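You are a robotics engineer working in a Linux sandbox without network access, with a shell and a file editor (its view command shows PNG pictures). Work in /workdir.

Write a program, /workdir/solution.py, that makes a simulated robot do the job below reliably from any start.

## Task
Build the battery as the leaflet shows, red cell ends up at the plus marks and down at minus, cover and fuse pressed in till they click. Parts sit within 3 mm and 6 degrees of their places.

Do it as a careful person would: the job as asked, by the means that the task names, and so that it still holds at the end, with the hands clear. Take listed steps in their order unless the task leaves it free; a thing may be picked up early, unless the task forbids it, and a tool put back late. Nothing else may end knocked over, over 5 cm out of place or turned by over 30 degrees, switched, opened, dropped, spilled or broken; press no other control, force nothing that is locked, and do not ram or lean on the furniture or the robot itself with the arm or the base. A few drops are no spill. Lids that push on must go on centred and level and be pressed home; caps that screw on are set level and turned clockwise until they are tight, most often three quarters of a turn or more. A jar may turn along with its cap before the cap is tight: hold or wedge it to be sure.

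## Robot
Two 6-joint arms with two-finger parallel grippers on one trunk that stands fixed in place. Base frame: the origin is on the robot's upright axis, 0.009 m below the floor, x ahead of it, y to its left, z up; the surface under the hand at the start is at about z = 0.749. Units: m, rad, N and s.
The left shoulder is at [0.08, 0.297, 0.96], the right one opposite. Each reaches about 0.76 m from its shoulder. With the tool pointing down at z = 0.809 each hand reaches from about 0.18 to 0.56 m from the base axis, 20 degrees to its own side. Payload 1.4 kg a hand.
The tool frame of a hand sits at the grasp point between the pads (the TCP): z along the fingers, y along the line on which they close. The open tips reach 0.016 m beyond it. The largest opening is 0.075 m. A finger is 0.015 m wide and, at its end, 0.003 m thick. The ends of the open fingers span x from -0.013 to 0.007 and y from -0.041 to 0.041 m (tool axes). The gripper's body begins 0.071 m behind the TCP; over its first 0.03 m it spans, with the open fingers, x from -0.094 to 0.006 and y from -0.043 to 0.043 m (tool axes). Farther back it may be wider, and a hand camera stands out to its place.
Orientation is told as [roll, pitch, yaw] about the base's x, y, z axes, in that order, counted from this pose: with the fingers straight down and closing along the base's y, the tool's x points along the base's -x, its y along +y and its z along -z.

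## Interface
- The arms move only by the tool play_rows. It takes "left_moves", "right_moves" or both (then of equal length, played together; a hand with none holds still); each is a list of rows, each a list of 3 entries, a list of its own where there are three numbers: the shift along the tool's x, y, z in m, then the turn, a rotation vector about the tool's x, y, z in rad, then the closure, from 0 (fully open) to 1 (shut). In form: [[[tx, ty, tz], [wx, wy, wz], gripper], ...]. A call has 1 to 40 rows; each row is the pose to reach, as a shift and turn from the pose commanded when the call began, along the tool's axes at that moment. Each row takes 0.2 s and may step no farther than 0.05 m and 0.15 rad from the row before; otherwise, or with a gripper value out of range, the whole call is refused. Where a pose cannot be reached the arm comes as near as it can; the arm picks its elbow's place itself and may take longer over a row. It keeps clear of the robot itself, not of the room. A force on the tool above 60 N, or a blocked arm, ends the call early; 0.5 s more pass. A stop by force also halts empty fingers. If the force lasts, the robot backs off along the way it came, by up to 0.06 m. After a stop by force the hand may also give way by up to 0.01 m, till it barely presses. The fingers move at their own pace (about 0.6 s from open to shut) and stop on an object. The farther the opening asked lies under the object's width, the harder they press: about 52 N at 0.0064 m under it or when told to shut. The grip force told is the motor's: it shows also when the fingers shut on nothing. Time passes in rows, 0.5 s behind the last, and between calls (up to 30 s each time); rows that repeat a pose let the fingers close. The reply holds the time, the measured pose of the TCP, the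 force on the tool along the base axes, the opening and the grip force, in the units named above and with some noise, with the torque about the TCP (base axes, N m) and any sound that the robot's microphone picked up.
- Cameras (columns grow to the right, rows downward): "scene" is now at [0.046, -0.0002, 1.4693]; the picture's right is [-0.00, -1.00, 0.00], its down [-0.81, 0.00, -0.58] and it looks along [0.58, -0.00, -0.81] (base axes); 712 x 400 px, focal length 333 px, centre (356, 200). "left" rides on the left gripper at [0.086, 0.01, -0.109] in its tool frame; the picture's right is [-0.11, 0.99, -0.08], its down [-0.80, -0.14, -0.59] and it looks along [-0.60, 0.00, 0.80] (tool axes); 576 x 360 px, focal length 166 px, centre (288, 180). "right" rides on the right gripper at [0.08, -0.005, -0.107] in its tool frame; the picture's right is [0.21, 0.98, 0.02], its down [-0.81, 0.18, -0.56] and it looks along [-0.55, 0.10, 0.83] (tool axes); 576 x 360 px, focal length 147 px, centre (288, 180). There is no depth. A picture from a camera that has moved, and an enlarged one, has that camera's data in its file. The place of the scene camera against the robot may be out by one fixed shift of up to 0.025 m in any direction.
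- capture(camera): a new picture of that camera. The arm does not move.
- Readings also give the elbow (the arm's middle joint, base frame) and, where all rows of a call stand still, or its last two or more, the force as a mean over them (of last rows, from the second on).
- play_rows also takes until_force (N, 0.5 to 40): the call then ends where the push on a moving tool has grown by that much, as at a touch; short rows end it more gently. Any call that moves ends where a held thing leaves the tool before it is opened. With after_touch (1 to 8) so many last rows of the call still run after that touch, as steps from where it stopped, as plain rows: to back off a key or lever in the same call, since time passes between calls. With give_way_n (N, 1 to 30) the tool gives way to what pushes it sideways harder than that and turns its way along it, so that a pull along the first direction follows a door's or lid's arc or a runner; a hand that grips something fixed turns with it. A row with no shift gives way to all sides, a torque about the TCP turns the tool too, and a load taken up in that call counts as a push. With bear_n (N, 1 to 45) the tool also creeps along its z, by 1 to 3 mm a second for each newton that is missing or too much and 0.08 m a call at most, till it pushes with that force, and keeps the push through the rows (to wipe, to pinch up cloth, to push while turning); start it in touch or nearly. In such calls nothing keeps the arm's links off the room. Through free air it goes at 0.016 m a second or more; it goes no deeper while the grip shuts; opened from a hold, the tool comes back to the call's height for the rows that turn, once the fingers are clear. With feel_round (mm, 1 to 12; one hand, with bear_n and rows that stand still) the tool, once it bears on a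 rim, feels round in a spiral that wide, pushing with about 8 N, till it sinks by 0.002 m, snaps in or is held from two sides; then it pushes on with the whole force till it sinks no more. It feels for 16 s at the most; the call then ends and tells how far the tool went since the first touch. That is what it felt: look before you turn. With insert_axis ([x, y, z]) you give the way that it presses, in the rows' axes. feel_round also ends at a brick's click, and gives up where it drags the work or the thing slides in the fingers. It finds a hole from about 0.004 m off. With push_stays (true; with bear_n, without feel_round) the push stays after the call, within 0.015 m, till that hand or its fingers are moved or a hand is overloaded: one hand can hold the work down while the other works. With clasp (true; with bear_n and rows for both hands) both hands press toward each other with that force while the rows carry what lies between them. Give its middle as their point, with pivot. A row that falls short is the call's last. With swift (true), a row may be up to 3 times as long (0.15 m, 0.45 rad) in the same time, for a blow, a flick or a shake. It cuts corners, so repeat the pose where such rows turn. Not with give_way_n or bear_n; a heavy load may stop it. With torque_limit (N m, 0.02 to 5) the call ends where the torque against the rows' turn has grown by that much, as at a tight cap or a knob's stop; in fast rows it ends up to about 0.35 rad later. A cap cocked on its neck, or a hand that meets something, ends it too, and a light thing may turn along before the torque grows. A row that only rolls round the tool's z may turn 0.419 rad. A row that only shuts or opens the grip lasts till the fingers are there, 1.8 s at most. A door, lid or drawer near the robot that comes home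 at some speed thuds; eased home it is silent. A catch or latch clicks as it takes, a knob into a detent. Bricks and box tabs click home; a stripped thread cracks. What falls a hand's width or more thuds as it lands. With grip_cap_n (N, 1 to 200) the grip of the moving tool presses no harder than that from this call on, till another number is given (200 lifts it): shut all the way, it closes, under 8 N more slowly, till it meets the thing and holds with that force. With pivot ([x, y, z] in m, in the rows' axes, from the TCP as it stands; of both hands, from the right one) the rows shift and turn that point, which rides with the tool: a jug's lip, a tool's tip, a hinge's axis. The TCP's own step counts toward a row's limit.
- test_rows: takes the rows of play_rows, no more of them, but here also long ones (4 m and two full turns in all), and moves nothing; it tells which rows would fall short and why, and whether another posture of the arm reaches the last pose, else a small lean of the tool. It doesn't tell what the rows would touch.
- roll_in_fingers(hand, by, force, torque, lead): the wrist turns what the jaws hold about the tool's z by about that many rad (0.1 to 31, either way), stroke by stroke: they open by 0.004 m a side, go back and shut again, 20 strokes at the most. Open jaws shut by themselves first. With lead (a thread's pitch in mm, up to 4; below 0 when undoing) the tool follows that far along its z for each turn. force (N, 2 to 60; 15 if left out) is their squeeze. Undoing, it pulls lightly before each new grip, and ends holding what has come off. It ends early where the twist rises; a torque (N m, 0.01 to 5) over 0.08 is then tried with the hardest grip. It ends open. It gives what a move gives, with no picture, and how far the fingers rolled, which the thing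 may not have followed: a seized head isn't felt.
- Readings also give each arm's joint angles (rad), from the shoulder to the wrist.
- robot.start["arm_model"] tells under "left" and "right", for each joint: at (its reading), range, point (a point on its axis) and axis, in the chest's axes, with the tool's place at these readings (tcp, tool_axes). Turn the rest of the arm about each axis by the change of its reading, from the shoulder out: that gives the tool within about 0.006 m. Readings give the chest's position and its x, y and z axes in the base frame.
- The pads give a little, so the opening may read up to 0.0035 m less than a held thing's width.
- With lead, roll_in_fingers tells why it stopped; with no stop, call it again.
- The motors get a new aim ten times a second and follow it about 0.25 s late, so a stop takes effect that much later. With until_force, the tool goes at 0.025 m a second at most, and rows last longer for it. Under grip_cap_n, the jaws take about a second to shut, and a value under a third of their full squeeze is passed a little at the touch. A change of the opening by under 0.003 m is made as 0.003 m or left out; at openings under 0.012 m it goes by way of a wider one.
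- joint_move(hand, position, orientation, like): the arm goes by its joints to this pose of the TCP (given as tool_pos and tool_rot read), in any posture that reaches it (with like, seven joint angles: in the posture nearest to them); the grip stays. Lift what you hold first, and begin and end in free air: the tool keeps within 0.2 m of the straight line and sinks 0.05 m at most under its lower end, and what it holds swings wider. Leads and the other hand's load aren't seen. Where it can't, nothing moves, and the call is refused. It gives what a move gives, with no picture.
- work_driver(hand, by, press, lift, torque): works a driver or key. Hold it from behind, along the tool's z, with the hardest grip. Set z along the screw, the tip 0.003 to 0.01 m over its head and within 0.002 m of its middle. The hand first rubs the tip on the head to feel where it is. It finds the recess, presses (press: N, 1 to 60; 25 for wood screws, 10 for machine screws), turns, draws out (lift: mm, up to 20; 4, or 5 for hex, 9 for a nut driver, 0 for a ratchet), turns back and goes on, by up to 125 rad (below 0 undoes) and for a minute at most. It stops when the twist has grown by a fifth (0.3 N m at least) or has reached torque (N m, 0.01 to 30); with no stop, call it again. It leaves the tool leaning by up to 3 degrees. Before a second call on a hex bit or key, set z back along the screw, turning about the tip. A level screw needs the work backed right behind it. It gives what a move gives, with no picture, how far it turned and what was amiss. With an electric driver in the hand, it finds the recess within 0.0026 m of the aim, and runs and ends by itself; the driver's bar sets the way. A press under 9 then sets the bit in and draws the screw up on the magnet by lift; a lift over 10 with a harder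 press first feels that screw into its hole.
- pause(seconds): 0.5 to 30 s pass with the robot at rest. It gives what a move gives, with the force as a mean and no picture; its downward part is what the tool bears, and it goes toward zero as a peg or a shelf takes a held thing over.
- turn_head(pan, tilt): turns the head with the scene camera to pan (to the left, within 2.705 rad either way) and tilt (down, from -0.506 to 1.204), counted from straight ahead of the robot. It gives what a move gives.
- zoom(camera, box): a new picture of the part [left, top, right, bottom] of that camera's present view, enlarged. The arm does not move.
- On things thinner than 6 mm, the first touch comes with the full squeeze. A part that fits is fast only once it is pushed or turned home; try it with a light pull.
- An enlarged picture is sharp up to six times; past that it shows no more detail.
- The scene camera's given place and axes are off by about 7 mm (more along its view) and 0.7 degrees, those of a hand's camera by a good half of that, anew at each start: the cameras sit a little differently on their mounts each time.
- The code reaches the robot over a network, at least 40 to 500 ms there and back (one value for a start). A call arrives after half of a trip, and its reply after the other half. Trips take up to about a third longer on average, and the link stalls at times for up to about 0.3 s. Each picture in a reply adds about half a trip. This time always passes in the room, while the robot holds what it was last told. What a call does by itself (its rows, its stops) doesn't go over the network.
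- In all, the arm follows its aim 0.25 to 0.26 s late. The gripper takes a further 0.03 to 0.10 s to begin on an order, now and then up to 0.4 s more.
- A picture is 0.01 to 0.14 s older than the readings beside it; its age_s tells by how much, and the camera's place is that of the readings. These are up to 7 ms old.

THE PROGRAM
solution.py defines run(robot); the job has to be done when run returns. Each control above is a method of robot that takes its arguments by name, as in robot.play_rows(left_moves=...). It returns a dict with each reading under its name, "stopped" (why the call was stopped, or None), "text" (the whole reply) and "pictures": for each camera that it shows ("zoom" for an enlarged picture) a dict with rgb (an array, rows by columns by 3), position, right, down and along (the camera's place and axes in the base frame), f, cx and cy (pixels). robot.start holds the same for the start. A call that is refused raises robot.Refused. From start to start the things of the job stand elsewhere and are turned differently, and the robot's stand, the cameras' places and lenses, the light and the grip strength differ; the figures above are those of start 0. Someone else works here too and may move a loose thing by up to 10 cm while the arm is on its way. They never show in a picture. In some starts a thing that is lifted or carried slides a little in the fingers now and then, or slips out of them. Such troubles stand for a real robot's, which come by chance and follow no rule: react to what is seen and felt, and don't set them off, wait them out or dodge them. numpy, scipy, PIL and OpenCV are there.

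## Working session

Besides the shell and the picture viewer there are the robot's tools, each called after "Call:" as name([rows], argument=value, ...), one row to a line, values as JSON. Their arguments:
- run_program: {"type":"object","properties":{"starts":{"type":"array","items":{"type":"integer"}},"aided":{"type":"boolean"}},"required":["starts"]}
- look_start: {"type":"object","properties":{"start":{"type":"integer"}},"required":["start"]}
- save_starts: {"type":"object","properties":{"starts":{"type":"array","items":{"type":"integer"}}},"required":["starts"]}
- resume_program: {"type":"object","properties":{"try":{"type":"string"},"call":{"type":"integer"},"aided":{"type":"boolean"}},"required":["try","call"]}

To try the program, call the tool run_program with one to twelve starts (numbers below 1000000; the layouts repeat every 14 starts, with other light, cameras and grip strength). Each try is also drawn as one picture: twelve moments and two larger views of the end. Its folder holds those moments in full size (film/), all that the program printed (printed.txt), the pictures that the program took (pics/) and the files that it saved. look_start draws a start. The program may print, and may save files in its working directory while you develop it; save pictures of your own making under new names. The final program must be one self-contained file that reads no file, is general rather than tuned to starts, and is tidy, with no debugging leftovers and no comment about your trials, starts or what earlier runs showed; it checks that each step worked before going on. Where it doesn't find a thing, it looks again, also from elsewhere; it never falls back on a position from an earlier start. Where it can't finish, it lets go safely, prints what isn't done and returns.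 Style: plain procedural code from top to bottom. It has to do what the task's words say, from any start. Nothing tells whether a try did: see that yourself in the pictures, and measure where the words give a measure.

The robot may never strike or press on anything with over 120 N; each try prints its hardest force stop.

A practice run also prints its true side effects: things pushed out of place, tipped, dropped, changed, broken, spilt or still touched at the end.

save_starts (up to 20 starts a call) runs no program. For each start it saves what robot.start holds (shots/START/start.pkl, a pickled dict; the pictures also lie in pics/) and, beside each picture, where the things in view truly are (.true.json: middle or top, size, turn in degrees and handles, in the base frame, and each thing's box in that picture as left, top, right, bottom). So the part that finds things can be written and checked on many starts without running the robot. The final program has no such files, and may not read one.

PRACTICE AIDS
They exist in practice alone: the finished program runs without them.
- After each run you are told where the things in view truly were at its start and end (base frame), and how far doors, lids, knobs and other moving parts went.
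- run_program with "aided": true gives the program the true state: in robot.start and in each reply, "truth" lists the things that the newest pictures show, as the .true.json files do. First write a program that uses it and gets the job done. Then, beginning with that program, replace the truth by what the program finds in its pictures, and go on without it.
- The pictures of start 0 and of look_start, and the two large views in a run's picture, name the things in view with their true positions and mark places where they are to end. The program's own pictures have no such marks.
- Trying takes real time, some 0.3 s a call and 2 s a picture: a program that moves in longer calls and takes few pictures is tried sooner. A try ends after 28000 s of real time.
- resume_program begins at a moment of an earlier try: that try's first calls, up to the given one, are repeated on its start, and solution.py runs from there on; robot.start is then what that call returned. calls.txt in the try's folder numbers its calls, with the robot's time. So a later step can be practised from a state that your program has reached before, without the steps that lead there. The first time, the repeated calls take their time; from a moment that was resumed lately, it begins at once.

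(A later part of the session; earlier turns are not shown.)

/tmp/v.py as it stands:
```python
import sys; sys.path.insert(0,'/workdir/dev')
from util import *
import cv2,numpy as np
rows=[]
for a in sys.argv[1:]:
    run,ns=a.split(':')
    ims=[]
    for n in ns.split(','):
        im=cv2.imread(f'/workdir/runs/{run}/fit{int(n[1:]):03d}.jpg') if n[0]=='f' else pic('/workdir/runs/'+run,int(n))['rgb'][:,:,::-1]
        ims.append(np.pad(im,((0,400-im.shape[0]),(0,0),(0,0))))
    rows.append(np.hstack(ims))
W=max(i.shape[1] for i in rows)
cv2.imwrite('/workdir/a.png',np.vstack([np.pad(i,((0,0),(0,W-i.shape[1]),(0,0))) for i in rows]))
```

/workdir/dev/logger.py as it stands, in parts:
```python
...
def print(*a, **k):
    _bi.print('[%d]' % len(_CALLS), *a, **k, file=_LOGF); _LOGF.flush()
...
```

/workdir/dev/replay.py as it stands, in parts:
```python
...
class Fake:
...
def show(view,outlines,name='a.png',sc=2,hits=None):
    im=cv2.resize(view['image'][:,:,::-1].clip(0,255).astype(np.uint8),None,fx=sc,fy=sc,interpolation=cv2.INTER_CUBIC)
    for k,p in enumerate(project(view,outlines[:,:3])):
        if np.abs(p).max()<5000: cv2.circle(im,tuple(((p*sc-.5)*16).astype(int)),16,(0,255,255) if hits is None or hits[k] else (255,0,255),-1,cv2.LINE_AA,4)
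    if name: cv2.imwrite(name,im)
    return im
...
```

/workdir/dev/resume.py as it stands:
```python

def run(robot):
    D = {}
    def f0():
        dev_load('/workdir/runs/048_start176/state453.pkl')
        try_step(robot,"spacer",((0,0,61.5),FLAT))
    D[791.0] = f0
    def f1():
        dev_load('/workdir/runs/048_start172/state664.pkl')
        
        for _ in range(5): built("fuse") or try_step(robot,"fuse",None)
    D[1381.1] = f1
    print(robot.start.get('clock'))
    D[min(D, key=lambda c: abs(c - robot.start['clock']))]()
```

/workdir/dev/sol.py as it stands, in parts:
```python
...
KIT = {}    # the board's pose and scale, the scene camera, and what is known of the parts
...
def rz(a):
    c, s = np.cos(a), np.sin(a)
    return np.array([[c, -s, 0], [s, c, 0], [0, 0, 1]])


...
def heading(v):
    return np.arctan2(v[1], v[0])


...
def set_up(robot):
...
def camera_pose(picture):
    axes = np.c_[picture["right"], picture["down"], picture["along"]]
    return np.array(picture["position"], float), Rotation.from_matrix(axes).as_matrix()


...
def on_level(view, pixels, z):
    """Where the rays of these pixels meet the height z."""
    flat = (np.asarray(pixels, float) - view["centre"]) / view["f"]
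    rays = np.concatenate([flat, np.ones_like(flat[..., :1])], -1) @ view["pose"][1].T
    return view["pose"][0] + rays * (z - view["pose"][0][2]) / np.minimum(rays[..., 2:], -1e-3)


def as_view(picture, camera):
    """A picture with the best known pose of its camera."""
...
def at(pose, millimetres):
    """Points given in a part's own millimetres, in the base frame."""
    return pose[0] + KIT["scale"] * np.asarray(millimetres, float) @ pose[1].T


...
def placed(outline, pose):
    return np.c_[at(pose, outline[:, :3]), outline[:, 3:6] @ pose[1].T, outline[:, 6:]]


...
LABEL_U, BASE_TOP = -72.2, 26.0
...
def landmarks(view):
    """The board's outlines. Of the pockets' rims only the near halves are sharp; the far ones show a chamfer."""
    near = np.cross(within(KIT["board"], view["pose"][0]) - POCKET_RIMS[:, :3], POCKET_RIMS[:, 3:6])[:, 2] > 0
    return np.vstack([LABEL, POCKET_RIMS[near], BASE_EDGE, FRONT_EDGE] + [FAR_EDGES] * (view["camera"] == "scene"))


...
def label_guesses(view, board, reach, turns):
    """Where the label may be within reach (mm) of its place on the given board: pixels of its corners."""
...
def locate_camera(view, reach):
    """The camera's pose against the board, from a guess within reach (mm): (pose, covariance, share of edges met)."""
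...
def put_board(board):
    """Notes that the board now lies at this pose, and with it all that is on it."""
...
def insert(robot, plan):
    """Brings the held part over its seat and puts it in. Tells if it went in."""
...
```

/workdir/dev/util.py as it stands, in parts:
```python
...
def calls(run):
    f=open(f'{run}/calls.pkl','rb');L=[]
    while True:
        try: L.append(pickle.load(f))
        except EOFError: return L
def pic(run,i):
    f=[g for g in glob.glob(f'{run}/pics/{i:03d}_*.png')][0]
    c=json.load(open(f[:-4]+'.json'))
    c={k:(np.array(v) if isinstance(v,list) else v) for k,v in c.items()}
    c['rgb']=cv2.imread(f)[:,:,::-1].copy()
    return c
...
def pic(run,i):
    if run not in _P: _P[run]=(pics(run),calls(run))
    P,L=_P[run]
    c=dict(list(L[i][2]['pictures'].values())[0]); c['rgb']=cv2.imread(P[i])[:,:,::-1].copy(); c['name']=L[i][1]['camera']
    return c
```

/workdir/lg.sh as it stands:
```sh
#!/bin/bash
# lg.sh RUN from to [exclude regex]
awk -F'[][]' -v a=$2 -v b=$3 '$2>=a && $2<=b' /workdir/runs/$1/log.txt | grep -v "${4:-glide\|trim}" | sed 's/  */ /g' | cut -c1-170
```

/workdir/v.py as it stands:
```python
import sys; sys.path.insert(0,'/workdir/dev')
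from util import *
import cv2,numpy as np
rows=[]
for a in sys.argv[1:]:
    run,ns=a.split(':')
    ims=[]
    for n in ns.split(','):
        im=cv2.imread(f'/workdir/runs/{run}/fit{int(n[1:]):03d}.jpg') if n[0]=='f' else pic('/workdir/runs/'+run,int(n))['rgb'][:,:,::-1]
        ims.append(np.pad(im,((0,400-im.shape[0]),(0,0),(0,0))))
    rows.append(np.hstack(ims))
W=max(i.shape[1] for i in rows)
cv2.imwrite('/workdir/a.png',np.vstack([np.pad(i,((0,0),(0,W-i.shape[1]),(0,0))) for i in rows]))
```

View /workdir/runs/051_start190/pics/007_zoom.png

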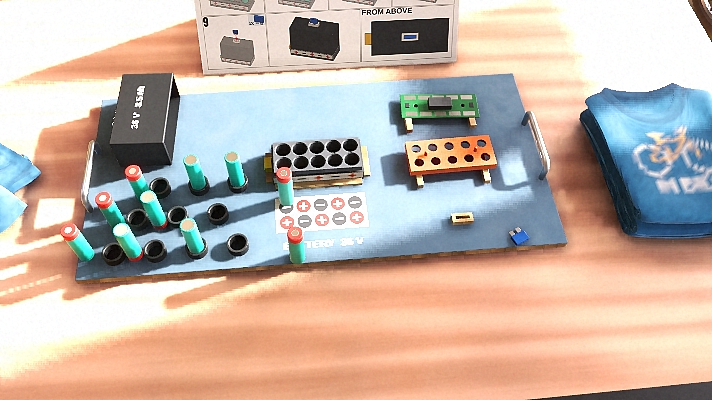

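```bash
cd /workdir && cat dev/util.py; cat dev/replay.py; ls dev
```

```text
import pickle,glob,json,numpy as np,cv2,os
np.set_printoptions(precision=4,suppress=True,linewidth=200)
def calls(run):
    f=open(f'{run}/calls.pkl','rb');L=[]
    while True:
        try: L.append(pickle.load(f))
        except EOFError: return L
def pic(run,i):
    f=[g for g in glob.glob(f'{run}/pics/{i:03d}_*.png')][0]
    c=json.load(open(f[:-4]+'.json'))
    c={k:(np.array(v) if isinstance(v,list) else v) for k,v in c.items()}
    c['rgb']=cv2.imread(f)[:,:,::-1].copy()
    return c
def pics(run):
    """my call number -> file"""
    L=calls(run); F=sorted(glob.glob(f'{run}/pics/*.png'),key=lambda f:int(os.path.basename(f).split('_')[0]))
    idx=[i for i,c in enumerate(L) if i>0 and c[2]['pictures']]
    F=F[len(F)-len(idx):] if idx else []
    return dict(zip(idx,F))
_P={}
def pic(run,i):
    if run not in _P: _P[run]=(pics(run),calls(run))
    P,L=_P[run]
    c=dict(list(L[i][2]['pictures'].values())[0]); c['rgb']=cv2.imread(P[i])[:,:,::-1].copy(); c['name']=L[i][1]['camera']
    return c
import sys; sys.path.insert(0,'/workdir/dev')
from util import *
import sol
from sol import *
class Fake:
    def __init__(s,run): s.start=calls(run)[0][2]
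def show(view,outlines,name='a.png',sc=2,hits=None):
    im=cv2.resize(view['image'][:,:,::-1].clip(0,255).astype(np.uint8),None,fx=sc,fy=sc,interpolation=cv2.INTER_CUBIC)
    for k,p in enumerate(project(view,outlines[:,:3])):
        if np.abs(p).max()<5000: cv2.circle(im,tuple(((p*sc-.5)*16).astype(int)),16,(0,255,255) if hits is None or hits[k] else (255,0,255),-1,cv2.LINE_AA,4)
    if name: cv2.imwrite(name,im)
    return im
def truth(run,upto=10**9):
    T={}
    for c in calls(run)[:upto]:
        t=c[2].get('truth',[])
        if isinstance(t,dict): t=t.get('things',sum([v['things'] if isinstance(v,dict) else v for v in t.values()],[]))
        for x in t: T.setdefault((x['name'],tuple(np.round(x['centre'],2))),x)
    return list(T.values())
def true_board(run):
    b=[t for t in truth(run) if t['name']=='battery kit board'][0]
    s=b['size'][0]/.6
    return np.array([b['centre'][0],b['centre'][1],b['foot_top_z'][0]+.012*s]),s,b['yaw']+90
def begin(run):
    L=calls(run); set_up(Fake(run))
    KIT.update(scale=0.001,f=L[0][2]['pictures']['scene']['f'])
    KIT['camera']=camera_pose(pic(run,5))
    keep=sol.look; sol.look=lambda r,c,p: as_view(pic(run,6),'scene')
    find_board(None); sol.look=keep
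    return L
RUNS=[f'runs/010_start{i}' for i in (0,1,2,3,5,7,8,9,10,11,12,13)]
def draw_parts(v,parts,sc=1):
    O=[]
    for p in parts:
        o=placed(part_outline(p,within(p['pose'],v['pose'][0])),p['pose']);O.append(o[~hidden(v['pose'][0],o[:,:3],solids_of(parts))])
    return show(v,np.vstack(O),None,sc)
def case(run,n):
    who,a,k,part,V=pickle.load(open(f'{run}/case{n:03d}.pkl','rb'));ARM.update(a);KIT.clear();KIT.update(k)
    for i,v in enumerate(V): v['image']=cv2.GaussianBlur(pic(run,n-len(V)+1+i)['rgb'].astype(np.float32),(0,0),.8)
    for v in V:
        if v['camera'] in ARM and 'stoop' in KIT: v['pose']=hand_camera(v['camera'],true_pose(v['camera'],v['q']))
    return who,part,V
def serve(V):
    it=iter(V); sol.look_at=lambda *a: next(it)
_CALLS=[]
exec("def dev_fit"+open('/workdir/dev/logger.py').read().split("def dev_fit")[1].split("def dev_save")[0].replace("'fit%03d%s.jpg' % (len(_CALLS), tag)","'/workdir/a.png'").replace(", [1, 95]",""))
sol.dev_fit=dev_fit
def state(run,n):
    a,k=pickle.load(open(f'{run}/state{n:03d}.pkl','rb'));ARM.update(a);KIT.clear();KIT.update(k)
8_handle_pinch.bak
X.npy
cal1.pkl
cal1.py
cal2.py
chaos.py
e1.py
e1run.py
e2run.py
e3run.py
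e4run.py
e5run.py
e6run.py
e7run.py
e8run.py
e9run.py
ed.py
fr.py
fr2.py
fr3.py
geo.py
keep.pkl
kin.py
kp.py
logger.py
mk_scenes.py
mk_sights.py
mk_true.py
mkrep.py
ortho1.py
replay.py
resume.py
scenes.pkl
sights.pkl
sights7.pkl
sol.py
src_c10a
src_c10b
src_c11a
src_c11b
src_c5
src_c6
src_c8
src_c9a
survey.py
survey2.py
survey3.py
t1.py
t10.py
t11.py
t12.py
t13.py
t14.py
t15.py
t2.py
t3.py
t4.py
t5.py
t6.py
t7.py
t8.py
t9.py
t_a.py
t_b.py
t_cal.py
t_cal10.py
t_cal11.py
t_cal12.py
t_cal13.py
t_cal14.py
t_cal2.py
t_cal3.py
t_cal4.py
t_cal5.py
t_cal6.py
t_cal7.py
t_cal8.py
t_cal9.py
t_cover.py
t_drop.py
t_find.py
t_flip.py
t_fuse.py
t_geo1.py
t_geo2.py
t_geo3.py
t_geo4.py
t_keep.py
t_open.py
t_plan.py
t_teal.py
t_there.py
there.pkl
true.pkl
util.py
vis0.py
x.py
y.py
```

```bash
cd /workdir && cat build.sh; ls -la dev/sol.py; cat > dev/t_board.py <<'E'
import sys; sys.path.insert(0,'/workdir/dev')
from replay import *
run='/workdir/runs/'+sys.argv[1]
L=calls(run); set_up(Fake(run))
KIT['camera']=camera_pose(pic(run,5))
view=as_view(pic(run,6),'scene')
level=KIT['board'][0][2]
ahead=np.array([0.5,-0.05,level]),np.eye(3)
ims=[]
for pixels in label_guesses(view, ahead, 260, np.radians(np.arange(-24, 25, 4))):
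    points=on_level(view,pixels,level)
    R = rz(heading(points[2] - points[0]) - np.pi / 2)
    rough=(at((points.mean(0), R), (-LABEL_U, 0, 0)), R)
    print(pixels[::2].round(), rough[0], np.degrees(heading(R[:,0])))
    put_board(rough)
    cam,_,share=locate_camera(view,30); print(share)
    v=dict(view,pose=cam)
    ims.append(show(v,placed(landmarks(v),rough),None,2))
cv2.imwrite('/workdir/a.png',ims[0])
E
python3 dev/t_board.py 051_start190
```

```text
#!/bin/bash
# build.sh [extra files]: dev build with logger;  build.sh final: clean build
cd /workdir
cat src/*.py > dev/sol.py
if [ "$1" = final ]; then grep -v '# DEV$' dev/sol.py > solution.py; else cat dev/sol.py "$@" dev/logger.py > solution.py; fi
mkdir -p /tmp/chk && cd /tmp/chk && python3 -c "import runpy; runpy.run_path(\"/workdir/solution.py\")"
-rw-r--r-- 1 agent agent 107319 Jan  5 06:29 dev/sol.py
[[497. 165.]
 [411. 172.]
 [488. 135.]
 [405. 141.]] [ 0.572 -0.22   0.757] 0.0
0.296229802513465
[[495. 164.]
 [413. 171.]
 [487. 135.]
 [407. 142.]] [ 0.572 -0.22   0.757] 0.0
0.296229802513465
[[497. 162.]
 [413. 174.]
 [486. 132.]
 [405. 144.]] [ 0.5718 -0.215   0.757 ] 3.9999999999999165
0.2872531418312388
```

View /workdir/a.png

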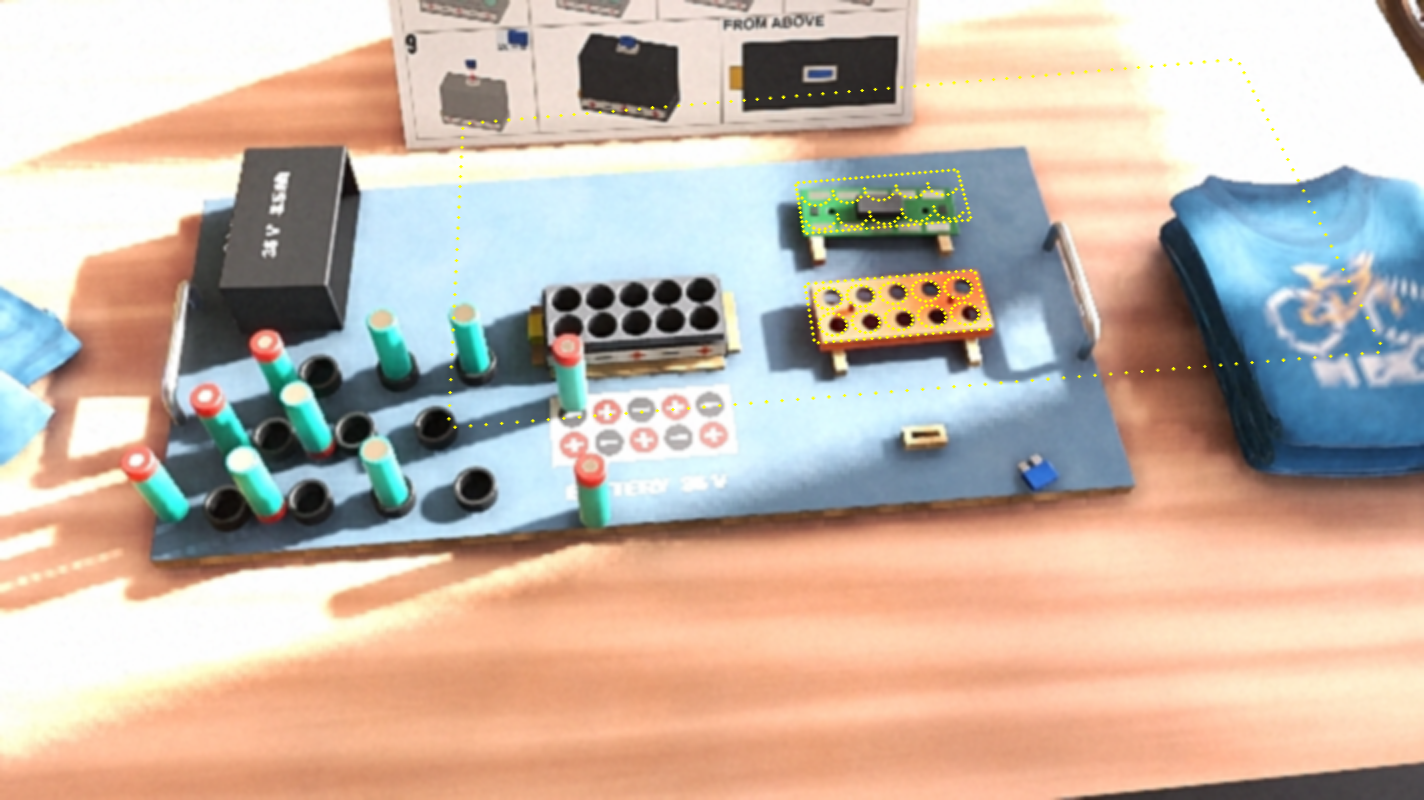

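```bash
cd /workdir && cat dev/logger.py; cat dev/ed.py; cat mres.py; ls runs | wc -l; df -h /workdir | tail -1
```

```text
# ---- development logging wrapper
import pickle as _pickle, time as _time, traceback as _tb, builtins as _bi
_LOGF = open('log.txt', 'w')
_CALLS = []
def print(*a, **k):
    _bi.print('[%d]' % len(_CALLS), *a, **k, file=_LOGF); _LOGF.flush()
np.set_printoptions(precision=4, suppress=True, linewidth=200)
class _Log:
    def __init__(s, r):
        s._r = r; s.start = r.start; s.Refused = r.Refused; s._f = open('calls.pkl', 'wb'); s._put('start', {}, r.start)
    def _put(s, n, k, r):
        d = {a: b for a, b in r.items() if a != 'pictures'}
        d['pictures'] = {c: {a: b for a, b in p.items() if a != 'rgb'} for c, p in r.get('pictures', {}).items()}
        _pickle.dump((n, k, d, _time.time()), s._f); s._f.flush()
    def __getattr__(s, n):
        def f(**k):
            r = getattr(s._r, n)(**k); _CALLS.append(n); s._put(n, k, r)
            for l in r.get('text', '').split('\n'):
                if n != 'test_rows' and any(w in l for w in ('leant', 'out of reach', 'heard', 'left the', 'slip')): print('TEXT', l[:150])
            return r
        return f
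_run = run
def run(robot):
    t = _time.time()
    try:
        _run(_Log(robot))
    except Exception:
        print(_tb.format_exc()); _bi.print(_tb.format_exc()[-500:])
    _bi.print('real s', round(_time.time() - t), 'cpu', round(_time.process_time()))
def dev_fit(views, part, before, met, missed, holder, tag=''):
    m, shown, hits = KIT['last_fit']; ims = {}; k = 0; stats = []
    for v, o, _ in m:
        im = ims.setdefault(v['camera'], (255 * (v['image'][:, :, ::-1] / 255) ** .7).astype(np.uint8).copy())
        for p, s, h in zip(project(v, o[:, :3]), shown[k:], hits[k:]):
            if s: im[int(p[1]), int(p[0])] = (0, 255, 255) if h else (255, 0, 255)
        stats.append(f"{v['camera'][0]}{hits[k:k+len(o)].sum()}/{shown[k:k+len(o)].sum()}"); k += len(o)
    cv2.imwrite('fit%03d%s.jpg' % (len(_CALLS), tag), np.hstack([im[20:380, 68:644] if im.shape[0] > 360 else im for im in ims.values()]), [1, 95])
    d = compose(invert(before[0]), part['pose'])
    extra = ('grip change', ((compose(invert(true_pose(holder)), part['pose'])[0] - part['grip'][0]) * 1000).round(1)) if holder else ()
    print('fit', part['kind'], *stats, 'moved', ((part['pose'][0] - before[0][0]) * 1000).round(1), np.degrees(turn_vector(d[1])).round(1), *extra, (ARM[views[-1]['camera']]['local'] * 1000).round())
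def dev_save(name):
    _pickle.dump((ARM, {k: v for k, v in KIT.items() if k != 'last_fit'}), open('state%03d.pkl' % len(_CALLS), 'wb')); print('STATE', name)
def dev_load(path):
    a, k = _pickle.load(open(path, 'rb')); ARM.update(a); KIT.update({'failed': [], 'clicks': 0}); KIT.update(k)
import sys as _sys
_close_views = close_views
def close_views(robot, cameras, part, point, marks=()):
    before = _pickle.loads(_pickle.dumps(ARM))
    views = _close_views(robot, cameras, part, point, marks)
    for h in ARM: before[h]['q'] = ARM[h]['q']
    _pickle.dump((_sys._getframe(1).f_code.co_name, before, {k: v for k, v in KIT.items() if k not in ('last_fit', 'near_views')}, part, [dict(v, image=None) for v in views]), open('case%03d.pkl' % len(_CALLS), 'wb'))
    return views
def sub(p,*pairs):
    p='/workdir/src/'+p; s=open(p).read()
    for a,b in pairs:
        assert s.count(a)==1,(p,a,s.count(a)); s=s.replace(a,b)
    open(p,'w').write(s)
def func(p,name,new):
    import re
    p='/workdir/src/'+p; s=open(p).read()
    a=s.index('def '+name+'('); m=re.search(r'\n\n\n(?=\S)|\n*\Z',s[a:])
    rest=s[a+m.start():]
    open(p,'w').write(s[:a]+new.strip('\n')+rest if new else s[:a]+rest.lstrip('\n'))
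"""mres.py RUN:STATE:'statements' ... one resume program for several moments"""
import sys,subprocess
sys.path.insert(0,'/workdir/dev')
from util import *
out="\ndef run(robot):\n    D = {}\n"
for i,a in enumerate(sys.argv[1:]):
    run,n,code=a.split(':',2);n=int(n)
    r=[c[2] for c in calls('/workdir/runs/'+run)[:n+1] if 'clock' in c[2]][-1]
    out+=f"    def f{i}():\n        dev_load('/workdir/runs/{run}/state{n:03d}.pkl')\n"+"".join(f"        {l}\n" for l in code.split('\n'))+f"    D[{r['clock']}] = f{i}\n"
    print(run,n,r['clock'])
out+="    print(robot.start.get('clock'))\n    D[min(D, key=lambda c: abs(c - robot.start['clock']))]()\n"
open('/workdir/dev/resume.py','w').write(out)
subprocess.run(['/workdir/build.sh','/workdir/dev/resume.py'])
131
/dev/vda        252G   13G   69G  15% /
```

```bash
cd /workdir && ./lg.sh 051_start192 330 400 trim
```

```text
[330] glide right [ 3. 2. -2. 4. 4. 1.] [-0.5 0.1 -0.1] [-1. -1. 1. -1. -1. -1.] [0.7 1.9 0.2] 0.0175
[333] slid [-1. 0. 4.] 0.0
[333] fit cell s22/45 s191/271 l38/57 l294/312 r49/74 r214/276 moved [ 0.4 -0.3 -0.8] [-1. 1.1 -0.1] grip change [-0.8 -0.7 5.2] [ 6. 5. -5. 5. 3. 2.]
[334] glide right [ 7. -1. -3. 5. -1. -1.] [-1. 2.3 1.1] [ 1. 1. 1. -1. -1. -1.] [0.3 0.6 1.1] 0.0175
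[337] slid [-1. 0. -0.] 1.4
[337] fit cell s34/37 s178/261 l30/43 l287/312 r71/83 r205/265 moved [ 0.1 0.3 -0.2] [ 0.1 -0.5 0. ] grip change [-0.5 0.2 -0.1] [-0. 0. -5. 7. 5. 1.]
[345] glide right [ 2. -5. 6. -6. 1. 2.] [-0.6 0.3 0.2] [0. 1. 0. 0. 0. 0.] [-1.2 -0.7 0. ] 0.0175
[345] entering [1.8 1.3 1.2]
[346] glide right [ 0. 3. -2. 3. 4. -2.] [ 0.2 -0.6 -0.4] [ 0. -1. 1. -1. 0. 0.] [ 2.1 1.7 -0.5] 0.0175
[346] lowered 2 [ -0. 1. -12.8] 0.013
[346] let go True 0.0175
[349] glide right [-2. -3. 5. -6. -0. -1.] [ 0.3 -0.8 -0.2] [-1. -1. -1. 1. 0. 0.] [ 0. -0.1 -1.2] 0.0325
[350] glide right [ 4. 6. -9. 4. 3. 3.] [ 1.2 -0.1 0.8] [-1. -1. -1. 1. -1. -1.] [ 0.6 0.3 -2.5] 0.0325
[353] fit cell s49/67 s194/292 l42/55 l286/320 r51/67 r247/305 moved [-0.3 -0.1 0.4] [-0.8 -0.3 0. ] [ 1. -8. 5. -2. 3. 1.]
[353] SEATED cell [-0.3 -0.1 0.4] [-0.3 0.8]
[353] STATE 8
[356] PLAN cell right 3.4 True 0.013 23 0.018 [-21. 105. 32.] [-11. 22. 37.]
[357] glide right [ -0. -2. 7. -21. -2. -0.] [ 1.9 2.5 -1.2] [ 1. 1. -1. -1. 1. 1.] [-2.5 -3.4 -1.3] 0.0325
[359] fit cell s56/62 s202/227 r62/62 r16/61 moved [-0.6 0.4 -0.1] [ 0. 0.1 -0.3] [ 0. 2. 3. -0. 1. -29.]
[360] glide right [ -1. 5. -10. 4. -4. -0.] [0.7 1. 0.1] [ 1. 1. 1. -1. 0. 1.] [1.1 0.2 2. ] 0.0325
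[361] glide right [-3. 4. 3. 1. -2. -1.] [-0.5 -2. -2.6] [0. 1. 0. 0. 0. 0.] [-1.9 -2.5 -0.5] 0.0325
[361] at grasp [ 2. -0.9 1.9]
[362] gripped 0.0175 0.0185 [ 2. -0.6 2. ]
[363] glide right [-1. -3. 9. -8. 1. -1.] [ 0.4 -0.8 -1.1] [ 0. -1. -1. 1. 0. 0.] [-0.2 -0.1 -1.9] 0.0173
[364] glide right [-2. -6. 6. -7. 1. -1.] [ 0.6 -0.4 0.6] [-1. -1. 1. -1. 0. 1.] [2.5 2. 0.2] 0.0173
[367] slid [1. 0. 0.] 0.0
[367] fit cell s38/68 s194/285 l29/54 l274/320 r45/76 r129/203 moved [-0.1 0.2 0.4] [-0.5 -1.4 0.1] grip change [ 1. 0.1 -0.2] [ 3. 6. 0. 0. -3. -4.]
[368] glide right [ 4. 4. -8. 4. 2. -3.] [0.2 1.4 0.2] [ 1. 1. 1. -1. 1. -1.] [-0.3 -0.4 1.3] 0.0173
[371] slid [0. 0. 0.] 0.0
[371] fit cell s38/69 s190/272 l12/28 l262/320 r43/81 r128/195 moved [ 0. -0.5 0.1] [0.2 0.1 0. ] grip change [ 0.3 -0.3 -0.2] [-1. 4. -6. 7. -0. 1.]
[378] glide right [ 0. 2. 3. 0. -2. 1.] [-1.2 -0.3 -1.2] [0. 1. 0. 0. 0. 0.] [-1.1 -1.2 0.2] 0.0173
[378] entering [1.7 0.9 2.7]
[379] glide right [ 3. 3. -2. -1. -1. -0.] [-0.1 1.3 -0.4] [ 1. -1. 1. -1. 0. -1.] [ 3.3 1.4 -0.6] 0.0173
[379] lowered 2 [ 0.1 -1.3 -12.6] 0.013
[379] let go True 0.0173
[383] glide right [-2. -2. -6. 1. 8. -0.] [ 2.8 -0.5 2.3] [ 0. -1. -1. 1. 0. 0.] [ 0.2 -0.3 -1.1] 0.0223
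[384] glide right [-3. 2. -5. 31. -3. -4.] [-4.5 3.6 -0.3] [-1. -1. 1. 1. -1. -1.] [ 2.3 -1.3 1.1] 0.0223
[387] fit cell s9/54 s218/313 l13/35 l236/320 r9/42 r157/230 moved [ 2.3 2.9 -3.8] [ 3.4 -0.5 0. ] [ 3. -6. 2. -0. 3. 2.]
[387] guesses [-0.56 -0.29 -0.4 -0.47 -0.53]
[387] fit cell s45/45 s218/310 l22/46 l237/320 r29/48 r157/229 moved [ 0.7 9.8 -0.5] [ 0.3 -0.4 -4. ] [ 3. -6. 2. -1. 3. 2.]
[387] SEATED cell [-0.9 9.6 -5. ] [-0.4 -0.3]
[387] The cell is not in its seat.
[387] STATE 8
[391] glide left [-2. 5. -1. -3. -3. 1.] [ 0.8 0.3 -0.6] [-1. -1. 1. -1. -1. -1.] [ 0.9 2.8 -0.6] 0.0
[393] glide left [ 0. -6. 5. -5. 1. -1.] [ 0. -0.1 0.5] [ 1. 1. -1. 1. 1. 1.] [-2. -1.7 -1.6] 0.0
```

```bash
cd /workdir && python3 - <<'E'
import sys; sys.path.insert(0,'/workdir/dev')
from replay import *
L=calls('runs/051_start192')
for n in range(377,386):
    c=L[n]; r=c[2]
    if 'right_tool_pos' in r:
        rows=c[1].get('right_moves')
        print(n,c[0],r['clock'],r['right_tool_pos'],r['right_tool_rot'],r['right_width'],r['right_gripper_force'],r['right_wrist_force'],r['right_torque'],r.get('heard'), len(rows) if rows else '', round((1-rows[-1][2])*75,1) if rows else '')
E
python3 v.py 051_start192:369,370,371 051_start192:385,386,387
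```

```text
377 play_rows 565.8 [0.3706, -0.0563, 0.8641] [0.002, -0.11, 0.552] 0.0173 54.7 [-0.5, 0.2, -0.7] [-0.05, 0.02, -0.04] None 4 0.0
378 play_rows 568.2 [0.3668, -0.0586, 0.8508] [0.0, -0.073, 0.552] 0.0173 55.8 [-1.1, -1.2, 0.2] [-0.01, 0.0, 0.0] None 9 0.0
379 play_rows 570.1 [0.3669, -0.057, 0.8444] [0.0, -0.098, 0.56] 0.0173 54.8 [3.3, 1.4, -0.6] [-0.03, 0.02, 0.01] None 7 0.0
380 play_rows 571.5 [0.3665, -0.0583, 0.8431] [0.0, -0.094, 0.559] 0.0173 54.8 [-1.4, -1.6, -0.2] [0.01, 0.02, -0.03] None 4 0.0
381 play_rows 574.1 [0.3675, -0.0597, 0.844] [-0.009, -0.094, 0.562] 0.0282 0.2 [0.1, 0.2, 3.6] [-0.46, -0.05, 0.11] None 3 32.0
382 play_rows 575.4 [0.3683, -0.0597, 0.8444] [-0.014, -0.098, 0.564] 0.0223 0.0 [1.0, 0.6, -0.1] [-0.29, 0.0, 0.06] None 3 22.8
383 play_rows 577.8 [0.3715, -0.0603, 0.8789] [-0.021, -0.107, 0.562] 0.0223 0.0 [0.2, -0.3, -1.1] [0.0, -0.04, -0.01] None 9 22.8
384 play_rows 582.2 [0.3011, -0.4537, 0.997] [-0.119, -0.621, 0.723] 0.0223 0.0 [2.3, -1.3, 1.1] [-0.03, 0.06, -0.04] None 19 22.8
```

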